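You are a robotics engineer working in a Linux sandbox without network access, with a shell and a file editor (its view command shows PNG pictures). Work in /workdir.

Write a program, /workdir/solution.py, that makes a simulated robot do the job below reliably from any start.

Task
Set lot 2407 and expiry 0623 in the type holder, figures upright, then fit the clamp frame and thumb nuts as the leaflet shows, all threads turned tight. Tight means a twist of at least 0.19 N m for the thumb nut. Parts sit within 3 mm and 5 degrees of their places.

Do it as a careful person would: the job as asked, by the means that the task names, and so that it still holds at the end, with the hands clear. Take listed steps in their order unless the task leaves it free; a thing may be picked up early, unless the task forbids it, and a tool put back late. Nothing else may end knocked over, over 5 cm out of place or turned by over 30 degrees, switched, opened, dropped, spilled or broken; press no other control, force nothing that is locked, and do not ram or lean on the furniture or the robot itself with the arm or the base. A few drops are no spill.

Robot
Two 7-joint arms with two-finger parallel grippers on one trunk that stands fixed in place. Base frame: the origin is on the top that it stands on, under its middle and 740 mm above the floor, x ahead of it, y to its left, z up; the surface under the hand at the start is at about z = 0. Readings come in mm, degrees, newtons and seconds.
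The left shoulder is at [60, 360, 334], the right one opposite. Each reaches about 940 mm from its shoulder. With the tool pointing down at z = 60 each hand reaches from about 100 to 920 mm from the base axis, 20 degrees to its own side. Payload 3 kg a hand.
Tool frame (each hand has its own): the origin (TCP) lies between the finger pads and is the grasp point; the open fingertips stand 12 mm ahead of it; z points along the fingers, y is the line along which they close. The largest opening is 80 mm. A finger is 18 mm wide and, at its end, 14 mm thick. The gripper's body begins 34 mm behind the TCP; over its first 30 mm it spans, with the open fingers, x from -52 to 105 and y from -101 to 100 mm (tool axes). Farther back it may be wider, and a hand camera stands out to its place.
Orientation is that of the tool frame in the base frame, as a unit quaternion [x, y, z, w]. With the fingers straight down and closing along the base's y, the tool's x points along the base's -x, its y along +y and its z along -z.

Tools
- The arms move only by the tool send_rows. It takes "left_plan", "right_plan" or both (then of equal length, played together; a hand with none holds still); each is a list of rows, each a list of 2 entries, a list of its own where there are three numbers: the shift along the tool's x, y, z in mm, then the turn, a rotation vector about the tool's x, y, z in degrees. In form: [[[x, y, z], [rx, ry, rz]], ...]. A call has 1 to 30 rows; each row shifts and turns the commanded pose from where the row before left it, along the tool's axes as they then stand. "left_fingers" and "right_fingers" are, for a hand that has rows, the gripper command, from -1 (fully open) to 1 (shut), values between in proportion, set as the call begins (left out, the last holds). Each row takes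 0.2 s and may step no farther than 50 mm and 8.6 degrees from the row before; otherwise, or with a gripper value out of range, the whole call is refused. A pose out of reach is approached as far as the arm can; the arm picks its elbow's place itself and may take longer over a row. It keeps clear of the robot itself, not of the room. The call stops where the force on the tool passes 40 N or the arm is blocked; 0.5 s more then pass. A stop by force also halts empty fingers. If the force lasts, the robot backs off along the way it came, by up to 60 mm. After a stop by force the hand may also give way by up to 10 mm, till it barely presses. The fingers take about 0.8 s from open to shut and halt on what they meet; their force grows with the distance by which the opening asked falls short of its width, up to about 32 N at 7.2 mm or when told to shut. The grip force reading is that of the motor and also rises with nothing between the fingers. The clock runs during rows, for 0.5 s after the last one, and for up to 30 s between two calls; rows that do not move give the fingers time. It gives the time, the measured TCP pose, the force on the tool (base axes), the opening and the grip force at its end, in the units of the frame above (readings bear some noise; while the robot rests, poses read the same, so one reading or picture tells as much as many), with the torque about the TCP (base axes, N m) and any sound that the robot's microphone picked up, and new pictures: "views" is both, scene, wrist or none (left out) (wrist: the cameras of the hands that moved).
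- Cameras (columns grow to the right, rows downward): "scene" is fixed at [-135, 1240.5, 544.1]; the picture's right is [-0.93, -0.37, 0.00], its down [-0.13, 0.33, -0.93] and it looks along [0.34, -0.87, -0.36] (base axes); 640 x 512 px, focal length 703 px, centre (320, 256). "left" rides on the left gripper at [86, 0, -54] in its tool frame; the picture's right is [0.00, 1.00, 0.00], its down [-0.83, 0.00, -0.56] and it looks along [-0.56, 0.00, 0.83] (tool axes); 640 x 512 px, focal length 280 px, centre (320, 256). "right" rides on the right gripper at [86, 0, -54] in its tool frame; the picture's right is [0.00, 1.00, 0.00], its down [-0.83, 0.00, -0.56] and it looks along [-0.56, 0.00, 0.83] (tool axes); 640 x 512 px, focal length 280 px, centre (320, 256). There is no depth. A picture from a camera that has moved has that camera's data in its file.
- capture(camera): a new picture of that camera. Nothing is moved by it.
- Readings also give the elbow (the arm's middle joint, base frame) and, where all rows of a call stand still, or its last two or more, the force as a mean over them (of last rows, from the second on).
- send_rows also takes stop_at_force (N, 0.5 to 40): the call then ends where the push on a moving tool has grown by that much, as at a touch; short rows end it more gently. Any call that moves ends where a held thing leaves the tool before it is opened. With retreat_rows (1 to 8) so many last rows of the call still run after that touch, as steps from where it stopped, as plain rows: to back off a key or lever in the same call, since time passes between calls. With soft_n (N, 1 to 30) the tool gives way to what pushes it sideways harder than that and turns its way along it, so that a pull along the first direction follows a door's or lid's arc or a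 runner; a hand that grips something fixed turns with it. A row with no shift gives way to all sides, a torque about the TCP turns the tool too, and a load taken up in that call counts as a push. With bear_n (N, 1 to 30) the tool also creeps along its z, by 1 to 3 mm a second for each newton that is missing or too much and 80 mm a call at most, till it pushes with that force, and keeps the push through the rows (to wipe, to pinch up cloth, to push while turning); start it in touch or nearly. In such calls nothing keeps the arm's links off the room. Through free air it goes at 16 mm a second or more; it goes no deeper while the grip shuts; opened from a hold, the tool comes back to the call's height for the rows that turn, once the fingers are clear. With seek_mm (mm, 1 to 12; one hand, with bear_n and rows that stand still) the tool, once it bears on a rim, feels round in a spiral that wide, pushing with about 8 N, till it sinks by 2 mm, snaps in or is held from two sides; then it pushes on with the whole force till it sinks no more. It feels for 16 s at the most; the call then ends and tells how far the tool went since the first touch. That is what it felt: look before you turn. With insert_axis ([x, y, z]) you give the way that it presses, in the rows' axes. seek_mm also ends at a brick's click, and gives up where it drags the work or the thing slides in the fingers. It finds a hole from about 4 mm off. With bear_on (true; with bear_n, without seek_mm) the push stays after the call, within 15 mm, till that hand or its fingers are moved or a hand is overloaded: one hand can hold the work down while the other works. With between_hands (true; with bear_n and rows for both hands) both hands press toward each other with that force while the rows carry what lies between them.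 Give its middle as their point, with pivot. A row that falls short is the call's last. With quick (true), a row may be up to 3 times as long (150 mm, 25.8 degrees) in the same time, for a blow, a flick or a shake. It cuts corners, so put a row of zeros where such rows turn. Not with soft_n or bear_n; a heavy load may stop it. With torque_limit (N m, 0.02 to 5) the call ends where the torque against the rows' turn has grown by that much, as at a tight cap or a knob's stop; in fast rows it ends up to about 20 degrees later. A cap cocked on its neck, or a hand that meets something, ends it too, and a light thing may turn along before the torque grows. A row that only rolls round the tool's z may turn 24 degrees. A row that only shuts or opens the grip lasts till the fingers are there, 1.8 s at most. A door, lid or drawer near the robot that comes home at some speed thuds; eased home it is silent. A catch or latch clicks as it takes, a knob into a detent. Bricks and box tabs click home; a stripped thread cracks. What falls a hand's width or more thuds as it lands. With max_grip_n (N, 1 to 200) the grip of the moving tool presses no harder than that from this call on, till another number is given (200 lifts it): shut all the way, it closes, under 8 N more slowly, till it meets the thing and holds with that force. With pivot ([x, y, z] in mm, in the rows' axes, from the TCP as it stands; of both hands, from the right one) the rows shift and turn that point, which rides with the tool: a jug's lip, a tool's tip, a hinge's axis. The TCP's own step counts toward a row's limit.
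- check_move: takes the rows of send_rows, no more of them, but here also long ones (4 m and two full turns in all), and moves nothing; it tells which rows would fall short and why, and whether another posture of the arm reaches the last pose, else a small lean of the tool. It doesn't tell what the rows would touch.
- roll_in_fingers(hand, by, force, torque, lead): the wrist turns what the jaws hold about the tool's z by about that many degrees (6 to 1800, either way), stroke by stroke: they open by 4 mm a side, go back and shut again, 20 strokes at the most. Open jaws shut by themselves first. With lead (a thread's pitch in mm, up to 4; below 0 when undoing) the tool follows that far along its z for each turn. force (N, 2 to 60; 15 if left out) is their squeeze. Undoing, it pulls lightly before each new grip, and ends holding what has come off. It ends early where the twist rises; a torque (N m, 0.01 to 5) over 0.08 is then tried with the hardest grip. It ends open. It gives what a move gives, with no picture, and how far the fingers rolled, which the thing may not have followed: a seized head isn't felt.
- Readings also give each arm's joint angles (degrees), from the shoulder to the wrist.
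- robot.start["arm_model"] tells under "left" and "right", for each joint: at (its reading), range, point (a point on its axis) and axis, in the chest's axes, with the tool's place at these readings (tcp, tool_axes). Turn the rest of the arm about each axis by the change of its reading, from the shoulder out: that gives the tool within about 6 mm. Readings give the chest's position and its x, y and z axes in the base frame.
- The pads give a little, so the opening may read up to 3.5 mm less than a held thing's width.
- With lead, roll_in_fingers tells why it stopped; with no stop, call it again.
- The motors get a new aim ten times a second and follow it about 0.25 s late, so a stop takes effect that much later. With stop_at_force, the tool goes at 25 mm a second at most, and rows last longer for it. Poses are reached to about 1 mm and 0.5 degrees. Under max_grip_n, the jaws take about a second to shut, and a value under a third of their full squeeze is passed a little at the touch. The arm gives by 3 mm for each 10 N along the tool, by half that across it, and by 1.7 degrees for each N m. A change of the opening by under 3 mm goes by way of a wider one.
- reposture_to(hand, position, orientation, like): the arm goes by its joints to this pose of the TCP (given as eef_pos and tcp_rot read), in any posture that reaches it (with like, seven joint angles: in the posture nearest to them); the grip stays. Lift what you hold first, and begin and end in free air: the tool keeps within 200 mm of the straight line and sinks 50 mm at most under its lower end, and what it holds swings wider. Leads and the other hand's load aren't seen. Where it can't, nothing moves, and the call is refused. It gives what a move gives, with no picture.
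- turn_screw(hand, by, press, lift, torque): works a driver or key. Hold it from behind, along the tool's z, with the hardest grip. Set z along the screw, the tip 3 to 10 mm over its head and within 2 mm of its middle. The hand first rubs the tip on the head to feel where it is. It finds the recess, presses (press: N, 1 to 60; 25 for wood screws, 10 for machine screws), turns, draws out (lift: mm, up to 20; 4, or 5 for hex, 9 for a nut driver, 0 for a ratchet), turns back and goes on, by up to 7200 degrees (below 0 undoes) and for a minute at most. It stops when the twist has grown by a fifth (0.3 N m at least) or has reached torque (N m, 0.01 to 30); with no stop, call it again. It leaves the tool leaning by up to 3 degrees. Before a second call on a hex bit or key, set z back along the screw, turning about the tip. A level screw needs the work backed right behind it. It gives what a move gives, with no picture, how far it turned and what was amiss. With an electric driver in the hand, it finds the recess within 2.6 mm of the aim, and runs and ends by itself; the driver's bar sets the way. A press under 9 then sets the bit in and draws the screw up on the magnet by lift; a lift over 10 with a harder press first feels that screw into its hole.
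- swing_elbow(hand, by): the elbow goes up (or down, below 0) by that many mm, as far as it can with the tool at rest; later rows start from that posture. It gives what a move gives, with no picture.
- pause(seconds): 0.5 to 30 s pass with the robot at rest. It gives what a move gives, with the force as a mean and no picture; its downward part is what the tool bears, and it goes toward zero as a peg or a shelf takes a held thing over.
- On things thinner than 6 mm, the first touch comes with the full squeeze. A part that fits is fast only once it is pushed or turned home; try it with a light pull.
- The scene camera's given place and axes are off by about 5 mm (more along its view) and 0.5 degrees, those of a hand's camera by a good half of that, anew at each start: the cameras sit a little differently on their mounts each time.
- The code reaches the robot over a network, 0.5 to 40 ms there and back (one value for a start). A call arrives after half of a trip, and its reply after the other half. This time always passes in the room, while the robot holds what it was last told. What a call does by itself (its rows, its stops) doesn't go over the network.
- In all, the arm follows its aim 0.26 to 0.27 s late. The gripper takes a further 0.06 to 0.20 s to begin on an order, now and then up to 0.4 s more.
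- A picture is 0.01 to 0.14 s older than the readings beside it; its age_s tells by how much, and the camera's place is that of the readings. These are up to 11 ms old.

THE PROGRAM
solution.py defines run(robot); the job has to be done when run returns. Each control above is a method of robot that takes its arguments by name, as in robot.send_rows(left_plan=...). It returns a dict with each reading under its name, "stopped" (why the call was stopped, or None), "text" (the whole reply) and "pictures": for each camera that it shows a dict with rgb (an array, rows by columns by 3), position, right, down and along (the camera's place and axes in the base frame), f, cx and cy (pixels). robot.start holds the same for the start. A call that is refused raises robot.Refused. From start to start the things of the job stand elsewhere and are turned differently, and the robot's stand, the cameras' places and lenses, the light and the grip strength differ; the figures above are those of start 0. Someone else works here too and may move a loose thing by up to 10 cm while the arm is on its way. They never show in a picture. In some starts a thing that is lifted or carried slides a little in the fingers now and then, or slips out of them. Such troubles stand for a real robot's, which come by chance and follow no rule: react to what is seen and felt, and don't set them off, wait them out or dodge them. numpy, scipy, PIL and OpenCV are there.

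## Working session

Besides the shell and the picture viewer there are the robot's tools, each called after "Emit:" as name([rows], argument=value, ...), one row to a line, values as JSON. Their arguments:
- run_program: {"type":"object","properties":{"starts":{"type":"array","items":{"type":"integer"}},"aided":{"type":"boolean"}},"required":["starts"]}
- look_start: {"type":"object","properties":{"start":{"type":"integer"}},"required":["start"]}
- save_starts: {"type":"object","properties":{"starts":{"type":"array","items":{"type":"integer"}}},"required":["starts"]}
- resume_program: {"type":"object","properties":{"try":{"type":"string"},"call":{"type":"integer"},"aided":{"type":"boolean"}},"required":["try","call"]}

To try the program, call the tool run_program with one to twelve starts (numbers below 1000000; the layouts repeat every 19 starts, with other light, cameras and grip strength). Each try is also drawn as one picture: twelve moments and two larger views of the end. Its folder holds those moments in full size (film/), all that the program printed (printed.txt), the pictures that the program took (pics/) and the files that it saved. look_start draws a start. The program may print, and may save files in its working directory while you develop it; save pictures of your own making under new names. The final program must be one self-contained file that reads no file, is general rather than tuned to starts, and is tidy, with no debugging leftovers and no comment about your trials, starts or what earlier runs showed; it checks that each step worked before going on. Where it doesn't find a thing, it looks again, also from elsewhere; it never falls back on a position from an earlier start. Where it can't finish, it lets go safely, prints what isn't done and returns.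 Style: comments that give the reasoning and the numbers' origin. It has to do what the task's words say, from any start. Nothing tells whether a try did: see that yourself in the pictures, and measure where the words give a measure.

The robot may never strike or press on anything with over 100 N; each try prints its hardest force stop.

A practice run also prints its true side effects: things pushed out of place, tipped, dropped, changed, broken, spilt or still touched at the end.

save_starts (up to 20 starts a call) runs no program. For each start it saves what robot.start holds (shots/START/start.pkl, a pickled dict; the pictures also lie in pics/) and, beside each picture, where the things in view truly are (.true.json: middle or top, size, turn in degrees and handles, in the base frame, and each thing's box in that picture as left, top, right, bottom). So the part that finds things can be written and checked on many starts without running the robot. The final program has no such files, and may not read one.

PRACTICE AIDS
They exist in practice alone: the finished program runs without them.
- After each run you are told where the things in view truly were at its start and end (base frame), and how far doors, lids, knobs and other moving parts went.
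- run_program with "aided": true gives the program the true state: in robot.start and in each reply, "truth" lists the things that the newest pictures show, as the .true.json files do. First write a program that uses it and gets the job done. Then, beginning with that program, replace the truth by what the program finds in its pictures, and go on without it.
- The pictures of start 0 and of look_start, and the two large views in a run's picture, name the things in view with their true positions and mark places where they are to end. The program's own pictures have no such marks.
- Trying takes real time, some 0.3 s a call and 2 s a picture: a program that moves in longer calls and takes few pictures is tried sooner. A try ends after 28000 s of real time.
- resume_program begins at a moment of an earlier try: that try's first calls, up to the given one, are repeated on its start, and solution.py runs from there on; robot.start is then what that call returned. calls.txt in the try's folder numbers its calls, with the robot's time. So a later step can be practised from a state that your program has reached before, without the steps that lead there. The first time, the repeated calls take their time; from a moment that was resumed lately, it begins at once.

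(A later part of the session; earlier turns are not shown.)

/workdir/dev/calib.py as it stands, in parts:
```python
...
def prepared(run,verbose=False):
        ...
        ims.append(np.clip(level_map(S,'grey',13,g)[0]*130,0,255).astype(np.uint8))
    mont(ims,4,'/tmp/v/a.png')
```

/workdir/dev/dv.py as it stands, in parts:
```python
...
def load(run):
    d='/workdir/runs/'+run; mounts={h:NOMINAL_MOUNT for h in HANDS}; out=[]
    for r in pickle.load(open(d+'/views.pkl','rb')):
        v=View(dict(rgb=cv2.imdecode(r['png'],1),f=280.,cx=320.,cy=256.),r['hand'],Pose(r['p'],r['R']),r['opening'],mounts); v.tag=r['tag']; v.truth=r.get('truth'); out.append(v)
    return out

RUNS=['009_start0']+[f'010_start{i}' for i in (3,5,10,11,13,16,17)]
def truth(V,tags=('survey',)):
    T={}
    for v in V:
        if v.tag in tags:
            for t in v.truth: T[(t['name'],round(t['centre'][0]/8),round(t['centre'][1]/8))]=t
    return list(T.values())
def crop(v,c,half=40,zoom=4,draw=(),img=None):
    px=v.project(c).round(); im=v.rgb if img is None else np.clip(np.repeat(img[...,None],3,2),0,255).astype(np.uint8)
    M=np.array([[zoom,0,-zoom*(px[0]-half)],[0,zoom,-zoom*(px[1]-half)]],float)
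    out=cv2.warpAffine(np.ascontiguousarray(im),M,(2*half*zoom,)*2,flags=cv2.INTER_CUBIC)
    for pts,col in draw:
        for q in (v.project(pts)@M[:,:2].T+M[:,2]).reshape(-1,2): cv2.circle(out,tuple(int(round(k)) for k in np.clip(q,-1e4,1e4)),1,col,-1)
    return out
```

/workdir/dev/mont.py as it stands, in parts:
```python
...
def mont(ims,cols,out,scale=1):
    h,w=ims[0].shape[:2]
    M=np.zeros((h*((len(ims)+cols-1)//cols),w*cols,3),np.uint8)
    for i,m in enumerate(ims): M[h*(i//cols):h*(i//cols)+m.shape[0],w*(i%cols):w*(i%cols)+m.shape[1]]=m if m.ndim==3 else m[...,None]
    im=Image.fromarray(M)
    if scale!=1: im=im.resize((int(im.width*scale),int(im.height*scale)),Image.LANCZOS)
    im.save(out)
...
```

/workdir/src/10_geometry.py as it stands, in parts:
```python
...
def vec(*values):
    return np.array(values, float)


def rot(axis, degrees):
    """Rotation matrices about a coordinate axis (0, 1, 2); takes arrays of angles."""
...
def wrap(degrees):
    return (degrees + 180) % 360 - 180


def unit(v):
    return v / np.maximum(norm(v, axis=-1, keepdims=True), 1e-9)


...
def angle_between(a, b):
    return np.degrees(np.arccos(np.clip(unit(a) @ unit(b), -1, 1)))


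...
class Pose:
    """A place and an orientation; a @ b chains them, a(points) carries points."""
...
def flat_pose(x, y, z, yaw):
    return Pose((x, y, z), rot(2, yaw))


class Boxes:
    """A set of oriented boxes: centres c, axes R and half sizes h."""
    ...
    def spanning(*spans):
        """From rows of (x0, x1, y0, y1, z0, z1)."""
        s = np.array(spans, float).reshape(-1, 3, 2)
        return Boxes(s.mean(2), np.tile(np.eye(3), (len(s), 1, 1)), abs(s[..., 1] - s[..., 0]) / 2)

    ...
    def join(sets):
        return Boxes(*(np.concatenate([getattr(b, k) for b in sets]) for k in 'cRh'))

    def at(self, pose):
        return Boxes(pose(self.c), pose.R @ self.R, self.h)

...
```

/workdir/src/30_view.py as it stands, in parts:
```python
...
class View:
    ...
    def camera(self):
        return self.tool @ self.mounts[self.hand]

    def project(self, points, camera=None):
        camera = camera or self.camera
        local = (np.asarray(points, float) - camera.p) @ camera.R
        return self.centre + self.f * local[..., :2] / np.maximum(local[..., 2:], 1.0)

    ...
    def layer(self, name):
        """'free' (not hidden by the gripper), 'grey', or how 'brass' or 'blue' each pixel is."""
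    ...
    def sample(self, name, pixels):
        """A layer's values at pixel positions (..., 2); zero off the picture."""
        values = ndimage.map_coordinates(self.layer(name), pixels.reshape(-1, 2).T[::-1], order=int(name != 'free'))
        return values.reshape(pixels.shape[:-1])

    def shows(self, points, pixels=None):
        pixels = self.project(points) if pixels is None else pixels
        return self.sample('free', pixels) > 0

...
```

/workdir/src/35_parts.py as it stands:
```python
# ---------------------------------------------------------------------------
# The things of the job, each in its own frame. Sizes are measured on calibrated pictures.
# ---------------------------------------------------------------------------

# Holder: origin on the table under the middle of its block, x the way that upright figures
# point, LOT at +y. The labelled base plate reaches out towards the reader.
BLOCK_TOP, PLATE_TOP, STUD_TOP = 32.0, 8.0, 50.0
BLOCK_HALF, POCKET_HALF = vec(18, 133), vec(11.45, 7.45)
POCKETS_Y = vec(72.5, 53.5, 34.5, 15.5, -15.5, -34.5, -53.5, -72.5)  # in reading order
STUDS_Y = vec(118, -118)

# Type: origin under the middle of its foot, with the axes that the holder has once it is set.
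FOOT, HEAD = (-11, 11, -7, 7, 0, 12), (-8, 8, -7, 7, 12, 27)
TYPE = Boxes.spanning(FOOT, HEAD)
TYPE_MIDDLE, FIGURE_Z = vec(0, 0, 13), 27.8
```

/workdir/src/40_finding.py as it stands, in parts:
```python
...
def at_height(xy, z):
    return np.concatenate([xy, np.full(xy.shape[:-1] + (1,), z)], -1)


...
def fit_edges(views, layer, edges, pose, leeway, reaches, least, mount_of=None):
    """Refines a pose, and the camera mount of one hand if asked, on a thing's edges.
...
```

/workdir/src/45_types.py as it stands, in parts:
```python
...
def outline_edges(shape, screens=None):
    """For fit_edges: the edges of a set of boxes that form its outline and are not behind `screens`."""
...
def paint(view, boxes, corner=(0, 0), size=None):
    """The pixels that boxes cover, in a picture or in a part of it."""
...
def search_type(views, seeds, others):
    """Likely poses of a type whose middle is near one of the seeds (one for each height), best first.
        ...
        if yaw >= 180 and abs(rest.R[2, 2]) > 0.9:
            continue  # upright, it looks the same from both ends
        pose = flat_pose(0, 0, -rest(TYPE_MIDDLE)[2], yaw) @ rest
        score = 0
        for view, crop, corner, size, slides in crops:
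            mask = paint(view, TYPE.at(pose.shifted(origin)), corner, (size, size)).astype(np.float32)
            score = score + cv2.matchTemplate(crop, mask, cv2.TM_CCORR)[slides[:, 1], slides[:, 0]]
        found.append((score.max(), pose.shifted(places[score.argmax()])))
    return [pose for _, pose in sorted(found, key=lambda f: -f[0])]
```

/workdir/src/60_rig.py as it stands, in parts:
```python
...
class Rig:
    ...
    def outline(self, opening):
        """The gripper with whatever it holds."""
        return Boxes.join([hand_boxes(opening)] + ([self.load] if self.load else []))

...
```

```bash
cd /workdir && python - <<'E'
s=open('/workdir/src/35_parts.py').read()
s=s[:s.index("FOOT, HEAD")]+'''# From below: the foot's chamfer, the foot, the head. The black figure stands 2 mm proud of that.
TYPE = Boxes.spanning((-10.3, 10.3, -6.3, 6.3, 0, 1.8), (-10.9, 10.9, -6.9, 6.9, 1.8, 12), (-7.9, 7.9, -6.9, 6.9, 12, 26))
TYPE_MIDDLE, FIGURE_Z = vec(0, 0, 13), 27.3
'''
open('/workdir/src/35_parts.py','w').write(s)
s=open('/workdir/src/45_types.py').read()
s=s.replace("    return [pose for _, pose in sorted(found, key=lambda f: -f[0])]\n",'''    return [pose for _, pose in sorted(found, key=lambda f: -f[0])]


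def overlap(view, pose, others):
    """(brass, all) pixels inside a type's outline, and the brass pixels in a 2.5 mm band round it."""
    inside = paint(view, TYPE.at(pose)) > 0
    near = paint(view, Boxes(TYPE.c, TYPE.R, TYPE.h + 2.5).at(pose)) > 0
    usable, brass = (view.layer('free') > 0) & (paint(view, others) == 0), view.layer('brass') > 0
    return (usable & inside & brass).sum(), (usable & inside).sum(), (usable & near & ~inside & brass).sum()


def fit_type(views, seeds, others):
    """(quality, pose) of the type near the seeds; the quality is the outlines' overlap, up to 1."""
    best, tried = (0.0, None), []
    for guess in search_type(views, seeds, others):
        # Turned half round its own axis, a type has the same outline.
        if any(guess.R[:, 2] @ t.R[:, 2] > 0.9 and abs(guess.R[:, 0] @ t.R[:, 0]) > 0.9 for t in tried):
            continue
        tried.append(guess)
        pose, _, on_edges = fit_edges(views, 'yellow', outline_edges(TYPE, others), guess, vec(3, 3, 1, 0.3, 0.3, 8), (2.5, 1.5, 1), 0.03)
        both, inside, around = np.sum([overlap(view, pose, others) for view in views], 0)
        quality = 0.8 * both / max(inside + around, 1) + 0.2 * on_edges
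        if quality > best[0]:
            best = (quality, pose)
        if len(tried) == 6:
            break
    return best
''')
open('/workdir/src/45_types.py','w').write(s)
E
cat > /tmp/a.py <<'E'
import sys,time; sys.path.insert(0,'/workdir/dev')
from calib import *
obs=[]; NONE=Boxes.spanning((0,1,0,1,-99,-98))
def err(P,t):
    tilt=angle_between(P.R[:,2],Z)
    return f"{norm(P((0,0,14))[:2]-t['centre'][:2]):.1f} z{P((0,0,14))[2]-t['centre'][2]:+.1f} yaw{(P.yaw-t['yaw'])%180-90:+.1f} tilt{tilt:.0f}"+(' BAD' if abs(tilt-t['tilt'])>5 else '')
for run in RUNS:
    V,d=prepared(run); C=[v for v in V if v.tag=='close']; TT=truth(V)
    for v0,v1 in zip(C[::2],C[1::2]):
        c=v0.camera.p+135*v0.camera.R[:,2]
        t=min(v1.truth,key=lambda t:norm(vec(*t['centre'])-c))
        if 'figure' not in t['name'] or norm(vec(*t['centre'])-c)>12: continue
        O=Boxes.join([Boxes.spanning((-12,12,-12,12,-14,14)).at(flat_pose(*u['centre'],0)) for u in TT if 'figure' in u['name'] and norm(vec(*u['centre'])-c)>20])
        seeds=np.array([[c[0],c[1],z] for z in (13,7,10,21)]); out=[]
        S=[v for v in V if v.tag=='survey' and v.shows(c)]
        for W in ([v0,v1],S):
            t0=time.time(); q,P=fit_type(W,seeds,O); out.append(f"{len(W)} q{q:.2f} "+(err(P,t) if P else '')); obs.append((run,[V.index(v) for v in W],t,P))
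        print(run[4:],t['name'][7:-5],t['tilt'],'|',' | '.join(out))
pickle.dump(obs,open('/tmp/obs.pkl','wb'))
E
time python /tmp/a.py
```

```text
start0 seven 0 | 2 q0.82 0.7 z+0.3 yaw-1.3 tilt0 | 1 q0.78 0.3 z-0.1 yaw-6.6 tilt0
start0 one 0 | 2 q0.90 0.1 z-0.0 yaw-0.1 tilt0 | 1 q0.84 3.3 z-13.6 yaw-2.7 tilt0
start0 three 0 | 2 q0.84 0.6 z-0.0 yaw-0.9 tilt0 | 3 q0.86 0.8 z-0.6 yaw-0.2 tilt0
start0 zero 0 | 2 q0.92 0.7 z-0.1 yaw+0.6 tilt0 | 3 q0.88 0.5 z-0.0 yaw+1.6 tilt0
start0 zero 0 | 2 q0.82 0.2 z-0.3 yaw-0.9 tilt0 | 2 q0.81 0.3 z+0.0 yaw-0.3 tilt0
start0 four 0 | 2 q0.72 0.3 z+0.0 yaw-1.8 tilt0 | 3 q0.88 0.6 z+0.4 yaw-0.6 tilt0
start0 two 0 | 2 q0.81 0.4 z-0.2 yaw-0.0 tilt0 | 3 q0.88 0.2 z+0.4 yaw+0.2 tilt0
start0 two 0 | 2 q0.87 0.2 z+0.1 yaw-0.5 tilt0 | 4 q0.85 0.3 z+0.1 yaw-0.5 tilt0
start3 two 0 | 2 q0.88 0.5 z+0.6 yaw-0.1 tilt0 | 2 q0.82 0.2 z-0.1 yaw-0.2 tilt0
start3 one 0 | 2 q0.87 0.0 z+0.1 yaw+1.2 tilt0 | 3 q0.81 0.3 z-0.3 yaw-0.6 tilt0
start3 four 0 | 2 q0.86 0.4 z+0.4 yaw-0.6 tilt0 | 4 q0.84 0.4 z+0.5 yaw-0.9 tilt0
start3 zero 0 | 2 q0.89 0.4 z+0.3 yaw-0.5 tilt0 | 3 q0.83 0.6 z+0.2 yaw-0.8 tilt0
start3 three 0 | 2 q0.89 0.6 z+0.6 yaw+0.3 tilt0 | 3 q0.84 0.6 z+0.3 yaw+1.5 tilt0
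start3 two 0 | 2 q0.86 0.4 z+0.7 yaw+0.1 tilt0 | 4 q0.82 0.4 z+0.9 yaw+0.2 tilt0
start3 zero 0 | 2 q0.88 0.6 z+0.4 yaw+1.0 tilt0 | 2 q0.83 0.9 z+0.2 yaw-0.1 tilt0
start3 six 0 | 2 q0.88 0.4 z-0.3 yaw-0.1 tilt0 | 5 q0.85 0.6 z+0.8 yaw+0.9 tilt0
start3 seven 0 | 2 q0.91 0.5 z+0.5 yaw+0.9 tilt0 | 5 q0.85 0.6 z+0.7 yaw-0.2 tilt0
start5 three 0 | 2 q0.83 0.3 z-0.0 yaw-0.0 tilt0 | 2 q0.82 0.7 z-1.1 yaw-1.4 tilt180 BAD
start5 zero 0 | 2 q0.88 0.2 z+0.2 yaw-1.2 tilt0 | 2 q0.83 0.5 z+0.6 yaw-2.7 tilt0
start5 one 0 | 2 q0.84 0.1 z+0.7 yaw+1.9 tilt0 | 3 q0.86 0.2 z+0.6 yaw-1.7 tilt0
start5 two 0 | 2 q0.87 0.5 z+0.6 yaw+0.9 tilt0 | 4 q0.86 0.2 z+0.6 yaw+1.2 tilt0
start5 four 0 | 2 q0.87 0.7 z+0.5 yaw+0.4 tilt0 | 3 q0.80 0.4 z+0.0 yaw+1.2 tilt0
start5 six 0 | 2 q0.89 0.7 z+0.0 yaw+0.8 tilt0 | 2 q0.87 0.3 z+0.0 yaw-0.4 tilt0
start5 seven 0 | 2 q0.90 0.2 z-0.0 yaw-0.1 tilt0 | 4 q0.87 0.2 z+0.7 yaw+1.6 tilt0
start5 zero 0 | 2 q0.92 0.1 z-0.1 yaw+0.3 tilt0 | 5 q0.85 0.1 z+0.6 yaw+0.5 tilt0
start10 two 0 | 2 q0.87 0.2 z-0.2 yaw+1.1 tilt0 | 4 q0.82 0.8 z+0.3 yaw-0.0 tilt0
start10 one 0 | 2 q0.88 0.1 z-0.1 yaw+0.3 tilt0 | 3 q0.83 0.5 z+0.8 yaw-1.3 tilt0
start10 three 0 | 2 q0.85 0.3 z-0.5 yaw-0.8 tilt0 | 2 q0.86 0.6 z+0.5 yaw-1.7 tilt0
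start10 two 0 | 2 q0.87 0.3 z-0.2 yaw+0.6 tilt0 | 3 q0.81 0.3 z-0.1 yaw-0.3 tilt0
start10 zero 0 | 2 q0.85 0.4 z-0.2 yaw-0.3 tilt0 | 4 q0.85 0.5 z+1.0 yaw-1.4 tilt0
start10 seven 0 | 2 q0.87 0.3 z-0.5 yaw+0.1 tilt0 | 3 q0.87 0.5 z+0.6 yaw+0.1 tilt0
start10 zero 90 | 2 q0.86 0.5 z+0.0 yaw+82.1 tilt90 | 5 q0.76 0.6 z+2.1 yaw+82.8 tilt90
start10 four 0 | 2 q0.82 0.7 z+0.1 yaw+0.8 tilt0 | 4 q0.83 0.8 z-0.0 yaw+0.3 tilt0
start10 six 90 | 2 q0.82 0.6 z-0.5 yaw+60.7 tilt90 | 3 q0.83 0.4 z+0.6 yaw+59.8 tilt90
start11 six 0 | 2 q0.78 0.8 z-0.1 yaw+0.2 tilt0 | 1 q0.81 1.1 z-0.4 yaw-1.7 tilt0
start11 one 0 | 2 q0.86 0.1 z-0.0 yaw+0.1 tilt0 | 1 q0.91 1.8 z-7.7 yaw-1.5 tilt0
start11 four 0 | 2 q0.84 0.8 z+0.2 yaw-2.6 tilt0 | 2 q0.84 0.7 z-0.4 yaw+0.9 tilt0
start11 zero 0 | 2 q0.89 0.2 z+0.4 yaw-1.2 tilt0 | 3 q0.85 0.4 z+0.4 yaw-0.1 tilt0
start11 three 0 | 2 q0.83 0.2 z+0.3 yaw-0.1 tilt0 | 2 q0.80 0.7 z+0.0 yaw+1.7 tilt0
start11 seven 0 | 2 q0.86 0.4 z-0.1 yaw+0.1 tilt0 | 3 q0.84 0.6 z+0.2 yaw-0.6 tilt0
start11 zero 0 | 2 q0.87 0.4 z+0.7 yaw-0.5 tilt0 | 3 q0.85 0.6 z-0.0 yaw+0.2 tilt0
start11 two 90 | 2 q0.80 0.6 z+0.8 yaw+1.0 tilt90 | 3 q0.79 0.5 z+0.8 yaw+0.6 tilt90
start11 two 0 | 2 q0.88 0.3 z+0.5 yaw-0.1 tilt0 | 4 q0.85 0.1 z+0.7 yaw+0.0 tilt0
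start13 one 0 | 2 q0.89 0.2 z-0.6 yaw+0.1 tilt0 | 4 q0.81 0.4 z+0.1 yaw-0.4 tilt0
start13 zero 0 | 2 q0.85 1.0 z-0.3 yaw+0.1 tilt0 | 3 q0.86 1.0 z+0.8 yaw+1.6 tilt0
start13 six 90 | 2 q0.87 0.4 z-0.2 yaw-54.8 tilt90 | 2 q0.85 0.5 z+1.3 yaw-54.9 tilt90
start13 zero 102 | 2 q0.89 0.3 z+0.0 yaw+0.3 tilt102 | 3 q0.86 0.4 z+0.2 yaw-0.5 tilt102
start13 two 0 | 2 q0.82 0.8 z-0.7 yaw+0.7 tilt0 | 3 q0.85 0.6 z+0.8 yaw+2.1 tilt0
start13 three 0 | 2 q0.87 0.4 z+0.1 yaw-0.6 tilt0 | 5 q0.83 0.3 z+0.7 yaw-1.2 tilt0
start13 four 0 | 2 q0.90 0.5 z-0.4 yaw-0.1 tilt0 | 4 q0.87 0.4 z+0.2 yaw-0.3 tilt0
start13 two 0 | 2 q0.91 0.5 z+0.2 yaw-1.0 tilt0 | 5 q0.84 0.4 z+1.1 yaw+0.3 tilt0
start16 two 0 | 2 q0.86 0.3 z+0.3 yaw+0.1 tilt0 | 2 q0.82 0.6 z+0.1 yaw+0.6 tilt0
start16 one 0 | 2 q0.88 0.1 z+0.1 yaw+1.3 tilt0 | 3 q0.83 0.6 z+1.2 yaw-0.8 tilt0
start16 four 0 | 2 q0.86 0.3 z+0.3 yaw-1.3 tilt0 | 3 q0.83 0.5 z+0.9 yaw-2.4 tilt0
start16 three 0 | 2 q0.82 0.5 z+0.2 yaw+0.6 tilt0 | 4 q0.84 0.5 z+1.5 yaw-0.1 tilt0
start16 zero 0 | 2 q0.86 0.7 z+0.1 yaw+1.5 tilt0 | 3 q0.81 0.8 z+0.2 yaw-0.7 tilt0
start16 six 0 | 2 q0.79 0.6 z+0.3 yaw-0.8 tilt0 | 2 q0.85 0.7 z+1.2 yaw-0.2 tilt0
start16 zero 0 | 2 q0.89 0.6 z-0.2 yaw+0.1 tilt0 | 5 q0.84 0.5 z+1.1 yaw+0.1 tilt0
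start16 seven 0 | 2 q0.88 0.6 z+0.4 yaw+0.4 tilt0 | 4 q0.85 0.9 z-0.2 yaw-1.2 tilt0
start16 two 0 | 2 q0.86 0.6 z+0.5 yaw+1.2 tilt0 | 5 q0.85 0.7 z+0.5 yaw+1.0 tilt0
start17 seven 0 | 2 q0.88 0.5 z+0.1 yaw+0.2 tilt0 | 2 q0.82 0.3 z-0.1 yaw+3.6 tilt0
start17 zero 0 | 2 q0.84 0.5 z+0.0 yaw+0.2 tilt0 | 2 q0.80 0.7 z+0.4 yaw+0.5 tilt0
start17 one 0 | 2 q0.87 0.2 z-0.2 yaw+0.0 tilt0 | 3 q0.82 0.4 z+1.2 yaw-0.1 tilt0
start17 two 0 | 2 q0.87 0.3 z+0.0 yaw-0.3 tilt0 | 3 q0.84 0.7 z+0.3 yaw+0.7 tilt0
start17 four 90 | 2 q0.86 0.2 z-0.3 yaw-1.9 tilt90 | 3 q0.84 0.7 z-0.1 yaw-2.4 tilt90
start17 three 0 | 2 q0.92 0.6 z-0.3 yaw+0.6 tilt0 | 4 q0.88 0.5 z+0.2 yaw+0.5 tilt0
start17 zero 0 | 2 q0.90 0.3 z-0.1 yaw-0.0 tilt0 | 4 q0.87 0.3 z+0.2 yaw-0.4 tilt0
start17 six 0 | 2 q0.87 0.7 z-0.6 yaw-0.1 tilt0 | 5 q0.84 0.7 z+0.8 yaw-0.9 tilt0
start17 two 0 | 2 q0.84 0.7 z-0.6 yaw-0.5 tilt0 | 4 q0.86 0.5 z+0.4 yaw+0.6 tilt0
real	1m14.388s
user	1m14.014s
sys	0m0.516s
```

```bash
cd /workdir && cat > /tmp/d.py <<'E'
import sys,time; sys.path.insert(0,'/workdir/dev')
from calib import *
obs=pickle.load(open('/tmp/obs.pkl','rb')); acc={}
g=np.stack(np.meshgrid(np.arange(8,-8,-.05),np.arange(7,-7,-.05),indexing='ij'),-1)
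for run in RUNS:
    V,d=prepared(run)
    items=[(idx,t,P) for r,idx,t,P in obs if r==run and V[idx[0]].tag=='close' and t['tilt']==0]
    for t in truth(V):
        if 'five' in t['name'] or 'eight' in t['name']:
            c=vec(*t['centre']); items.append(([i for i,v in enumerate(V) if v.shows(c) and norm(v.camera.p-c)<200],t,flat_pose(c[0],c[1],8,t['yaw']+90)))
    for idx,t,P in items:
        if abs(wrap(P.yaw-t['yaw']-90))>90: P=P@Pose((0,0,0),rot(2,180))
        for i in idx:
            v=V[i]
            if unit(v.camera.p-P.p)[2]<.8: continue
            im=v.sample('warm',v.project(P(at_height(g,27.3)))); acc.setdefault(t['name'],[]).append(im/np.percentile(im,80))
ims=[]
for n in 'zero one two three four five six seven eight'.split():
    a=acc[f'figure {n} type']; print(n,len(a)); im=np.repeat(np.clip(np.median(a,0)*200,0,255).astype(np.uint8)[...,None],3,2)
    im[::40,::4]=(255,0,0); im[::4,20::40]=(255,0,0); im[160,::2]=(0,0,255); im[::2,140]=(0,0,255); ims.append(im)
pickle.dump({k:np.median(a,0) for k,a in acc.items()},open('/tmp/figs.pkl','wb'))
mont(ims,5,'/tmp/v/a.png',1.3)
E
python /tmp/d.py
```

```text
zero 18
one 12
two 21
three 12
four 8
five 9
six 6
seven 11
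eight 6
```

View /tmp/v/a.png

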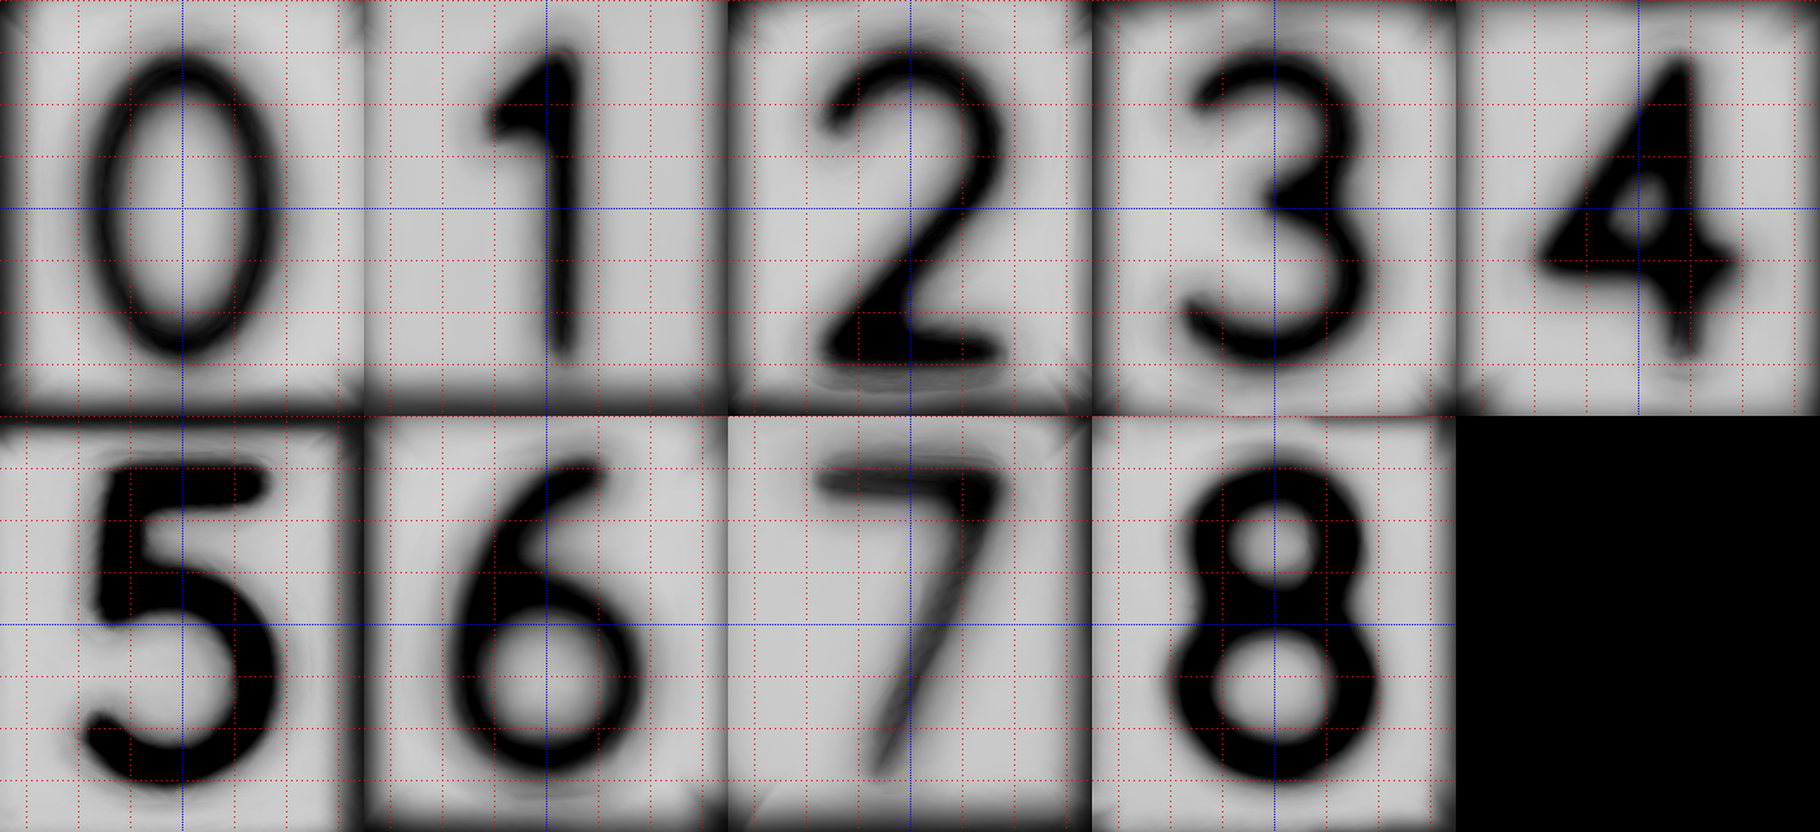

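```bash
cd /workdir && cat >> src/45_types.py <<'E'


def ellipse(width, height, centre=0.0):
    return [(width * np.sin(a), centre + height * np.cos(a)) for a in np.linspace(0, 2 * np.pi, 17)]


# The figures' centre lines in mm (right, up), traced from the types; strokes are 1.7 mm wide.
STROKES = {
    '0': [ellipse(3.1, 5.5)],
    '1': [[(-1.8, 3.3), (0.7, 5.5), (0.7, -5.5)]],
    '2': [[(-3, 3.3), (-1.8, 4.9), (0, 5.5), (2, 4.8), (3.1, 2.8), (2.3, 0.8), (-2.9, -5.4), (3.1, -5.4)]],
    '3': [[(-2.8, 4.1), (-1.5, 5.1), (0, 5.4), (1.8, 4.6), (2.5, 2.9), (1.8, 1.1), (0, 0.3), (2, -0.6),
           (3, -2.6), (2.1, -4.6), (0, -5.4), (-2, -4.8), (-3.2, -3.8)]],
    '4': [[(1.7, -5.5), (1.7, 5.5), (-3.4, -2), (3.5, -2)]],
    '5': [[(2.6, 5.4), (-2.1, 5.4), (-2.5, 0.7), (-0.5, 1.4), (1.8, 0.5), (2.9, -1.9), (1.9, -4.4),
           (-0.5, -5.4), (-2.2, -5), (-3.1, -4.1)]],
    '6': [[(1.6, 5.6), (-0.6, 4.3), (-2.4, 1.8), (-3.2, -2)], ellipse(3.1, 3.1, -2.1)],
    '7': [[(-3.2, 5.4), (3.1, 5.4), (-1.2, -5.5)]],
    '8': [ellipse(2.5, 2.5, 3.1), ellipse(3.1, 3.1, -2.3)],
}
HALF_TURN = Pose((0, 0, 0), rot(2, 180))


def read_figure(views, pose):
    """(figure, pose with x towards the figure's top, correlation, lead over the next best reading).

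    The face is laid flat at 4 pixels a millimetre and matched with each figure, both ways up.
    """
    face = np.stack(np.meshgrid(np.arange(32, -33, -1), np.arange(26, -27, -1), indexing='ij'), -1) / 4
    points = pose(at_height(face, FIGURE_Z))
    scores, weights = {}, 0.0
    for view in views:
        sight = view.camera.p - points[32, 26]
        facing_us = unit(sight) @ pose.R[:, 2]
        if facing_us < 0.55 or not view.shows(points).all():
            continue
        image = view.sample('grey', view.project(points))
        pixel = norm(sight) / view.f  # mm
        weight = (facing_us / pixel) ** 2
        weights += weight
        for figure, lines in STROKES.items():
            pattern = np.ones((57, 45), np.float32)
            cv2.polylines(pattern, [np.int32(16 * (np.array(line) * (4, -4) + (22, 28))) for line in lines], False, 0, 7, shift=4)
            pattern = cv2.GaussianBlur(pattern, (0, 0), 4 * pixel)
            for way in (1, -1):
                fit = cv2.matchTemplate(image, pattern[::way, ::way].copy(), cv2.TM_CCOEFF_NORMED).max()
                scores[figure, way] = scores.get((figure, way), 0) + weight * fit
    if not scores:
        return None, pose, 0.0, 0.0
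    figure, way = max(scores, key=scores.get)
    rival = max(s for (f, w), s in scores.items() if f != figure or w != way and figure not in '08')
    return figure, pose if way > 0 else pose @ HALF_TURN, scores[figure, way] / weights, (scores[figure, way] - rival) / weights
E
cat > /tmp/d.py <<'E'
import sys,time; sys.path.insert(0,'/workdir/dev')
from calib import *
obs=pickle.load(open('/tmp/obs.pkl','rb')); names='zero one two three four five six seven eight'.split(); R={'close':[],'survey':[]}
for run in RUNS:
    V,d=prepared(run)
    for r,idx,t,P in obs:
        if r!=run: continue
        f,P2,c,lead=read_figure([V[i] for i in idx],P); want=str(names.index(t['name'].split()[1]))
        ok=f==want and (f=='0' or t['tilt'] or abs(wrap(P2.yaw-t['yaw']-90))<20)
        if ok: R[V[idx[0]].tag].append((c,lead))
        else: print(run,V[idx[0]].tag,want,t['tilt'],f,round(c,2),round(lead,2))
for k,a in R.items(): print(k,len(a),np.percentile(a,[0,5,25,50],axis=0).T)
E
python /tmp/d.py
```

```text
010_start5 survey 3 0 None 0.0 0.0
010_start10 close 0 90 None 0.0 0.0
010_start10 survey 0 90 None 0.0 0.0
010_start10 close 6 90 None 0.0 0.0
010_start10 survey 6 90 None 0.0 0.0
010_start11 close 4 0 None 0.0 0.0
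010_start11 close 2 90 None 0.0 0.0
010_start11 survey 2 90 None 0.0 0.0
010_start13 close 6 90 None 0.0 0.0
010_start13 survey 6 90 None 0.0 0.0
010_start13 close 0 102 None 0.0 0.0
010_start13 survey 0 102 None 0.0 0.0
010_start17 close 4 90 None 0.0 0.0
010_start17 survey 4 90 None 0.0 0.0
close 62 [[0.9  0.92 0.94 0.95]
 [0.11 0.14 0.16 0.19]]
survey 62 [[0.87 0.92 0.94 0.96]
 [0.1  0.11 0.16 0.18]]
```

```bash
cd /workdir && cat > /tmp/e.py <<'E'
import sys,time; sys.path.insert(0,'/workdir/dev')
from calib import *
ims=[]
def circ(c,r,n=24): a=np.linspace(0,2*np.pi,n,endpoint=False); return vec(*c)+r*np.stack([np.cos(a),np.sin(a),0*a],1)
for run in RUNS[2:6:3]:
    V,d=prepared(run); H=d['right'][0]
    for v in V:
        if v.tag=='cal':
            for y in (118,-118):
                if v.shows(H((0,y,32))) and norm(v.camera.p-H((0,y,32)))<200 and len(ims)%12<8: ims.append(crop(v,H((0,y,38)),26,6,[(H(circ((0,y,32),3,12)),(255,0,0)),(H(circ((0,y,50),3,12)),(0,255,0))]))
    while len(ims)%12<8: ims.append(ims[0]*0)
    for v in V:
        if v.tag=='close':
            c=v.camera.p+135*v.camera.R[:,2]; t=min(v.truth,key=lambda t:norm(vec(*t['centre'])-c))
            if 'nut' in t['name'] and len(ims)%12: x,y,_=t['centre']; ims.append(crop(v,c,39,4,[(circ((x,y,18),13),(255,0,0)),(circ((x,y,18),3,12),(255,0,0)),(circ((x,y,7),13),(0,255,0))]))
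mont(ims,6,'/tmp/v/a.png')
E
python /tmp/e.py
```

```text
(no output)
```

View /tmp/v/a.png

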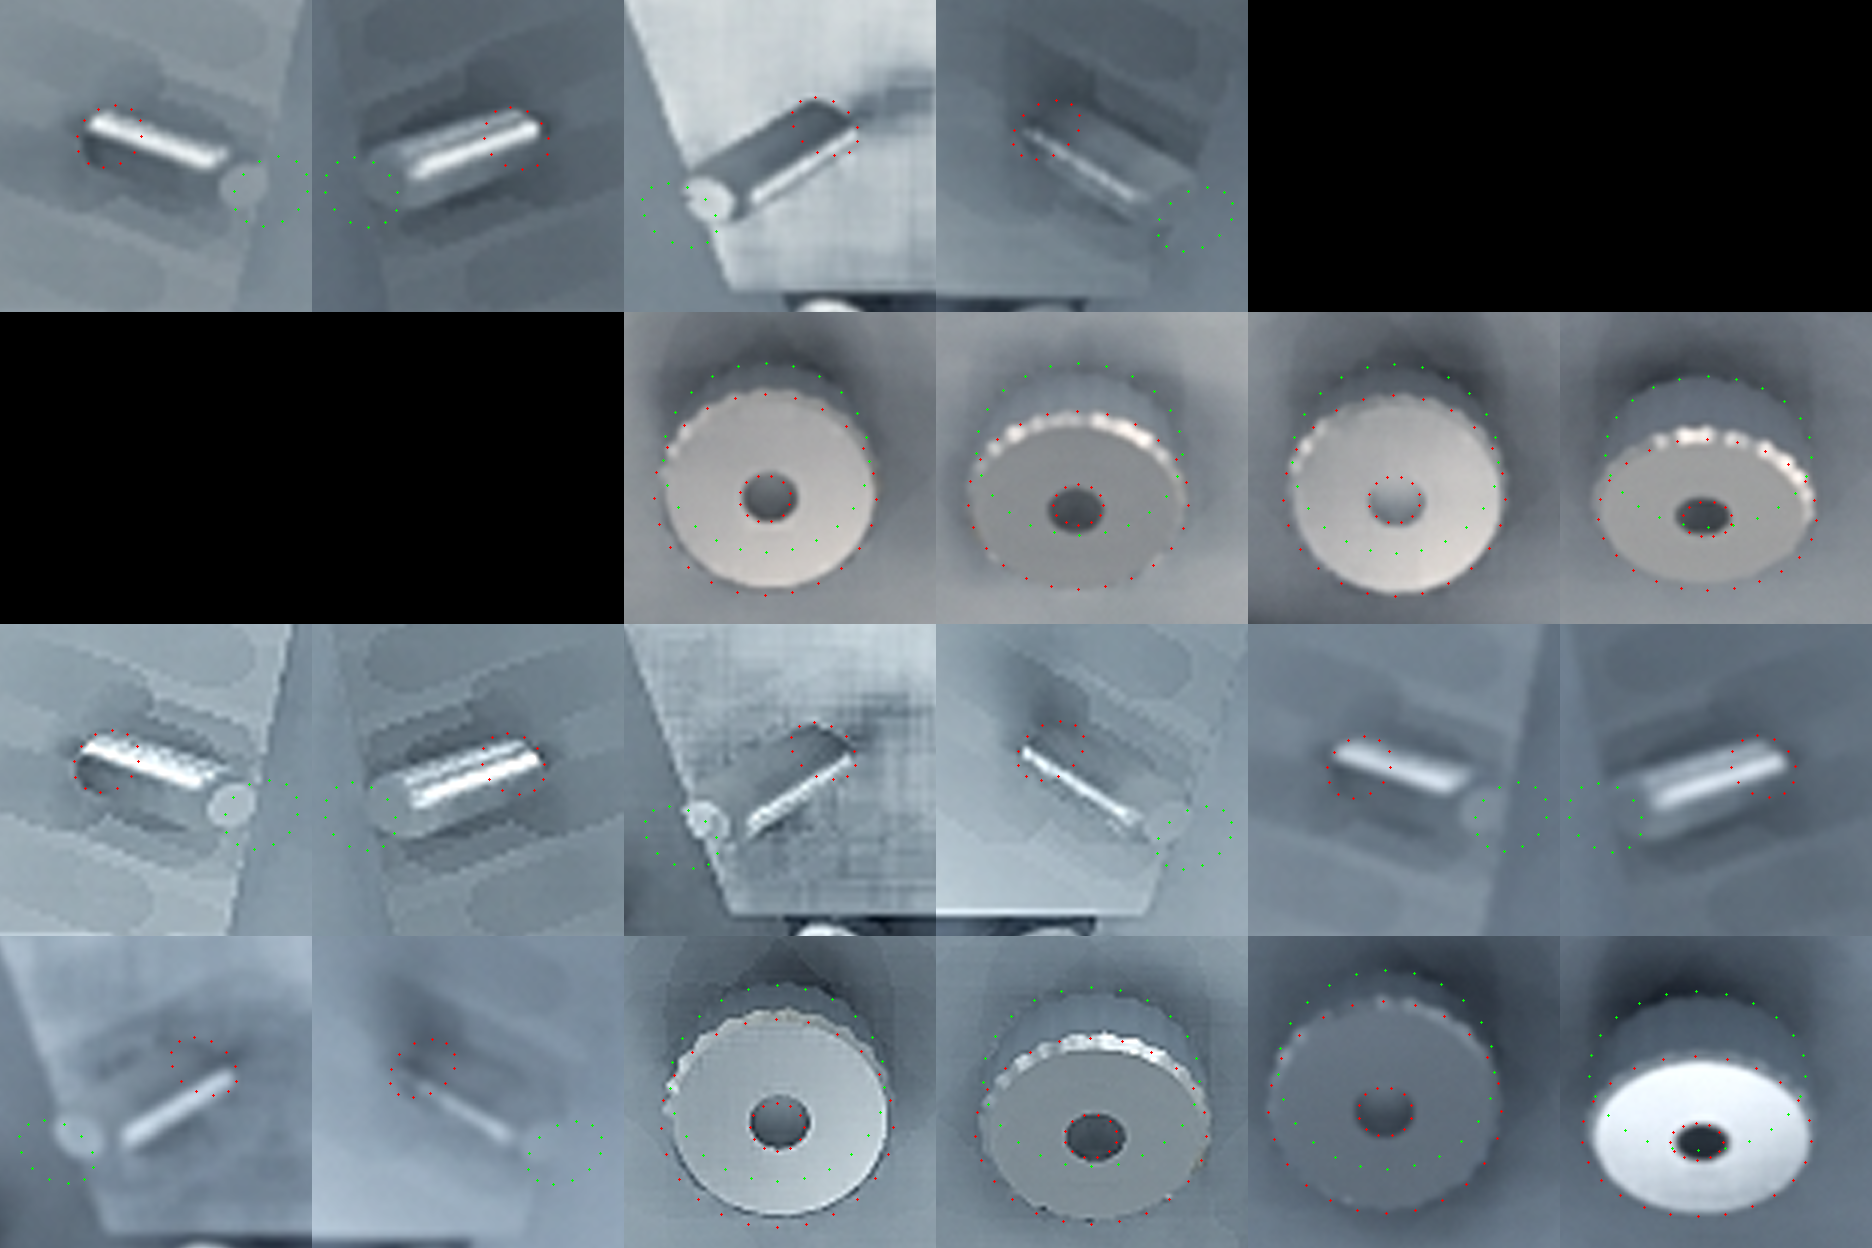

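```bash
cd /workdir && sed -i 's/STUD_TOP = 32.0, 8.0, 50.0/STUD_TOP = 32.0, 8.0, 48.0/' src/35_parts.py && cat >> src/40_finding.py <<'E'


def circle_edges(centre, radius, count, outward=1):
    a = np.linspace(0, 2 * np.pi, count, endpoint=False)
    radial = np.stack([np.cos(a), np.sin(a), 0 * a], 1)
    return np.stack([centre + radius * radial, np.cross(Z, radial), outward * radial], 1)
E
cat > /tmp/e.py <<'E'
import sys,time; sys.path.insert(0,'/workdir/dev')
from calib import *
ims=[]
for run in RUNS:
    V,d=prepared(run); t=[t for t in truth(V) if 'clamp' in t['name']][0]
    F=flat_pose(*t['centre'][:2],14,t['yaw']+90); W=[v for v in V if v.tag in('frame',)]
    if len(ims)<4:
        g=np.stack(np.meshgrid(np.arange(-36,36,.15),np.arange(-144,144,.15),indexing='ij'),-1); px=W[0].project(F(at_height(g,8))).astype(np.float32)
        im=cv2.remap(W[0].rgb,px[...,0],px[...,1],cv2.INTER_CUBIC); 
        for k in range(-140,141,10): im[232:248:2,int((k+144)/.15)]=(255,0,0)
        for k in range(-30,31,10): im[int((k+36)/.15),::12]=(255,255,0)
        ims.append(im)
mont(ims[:3],1,'/tmp/v/a.png')
E
python /tmp/e.py
```

```text
(no output)
```

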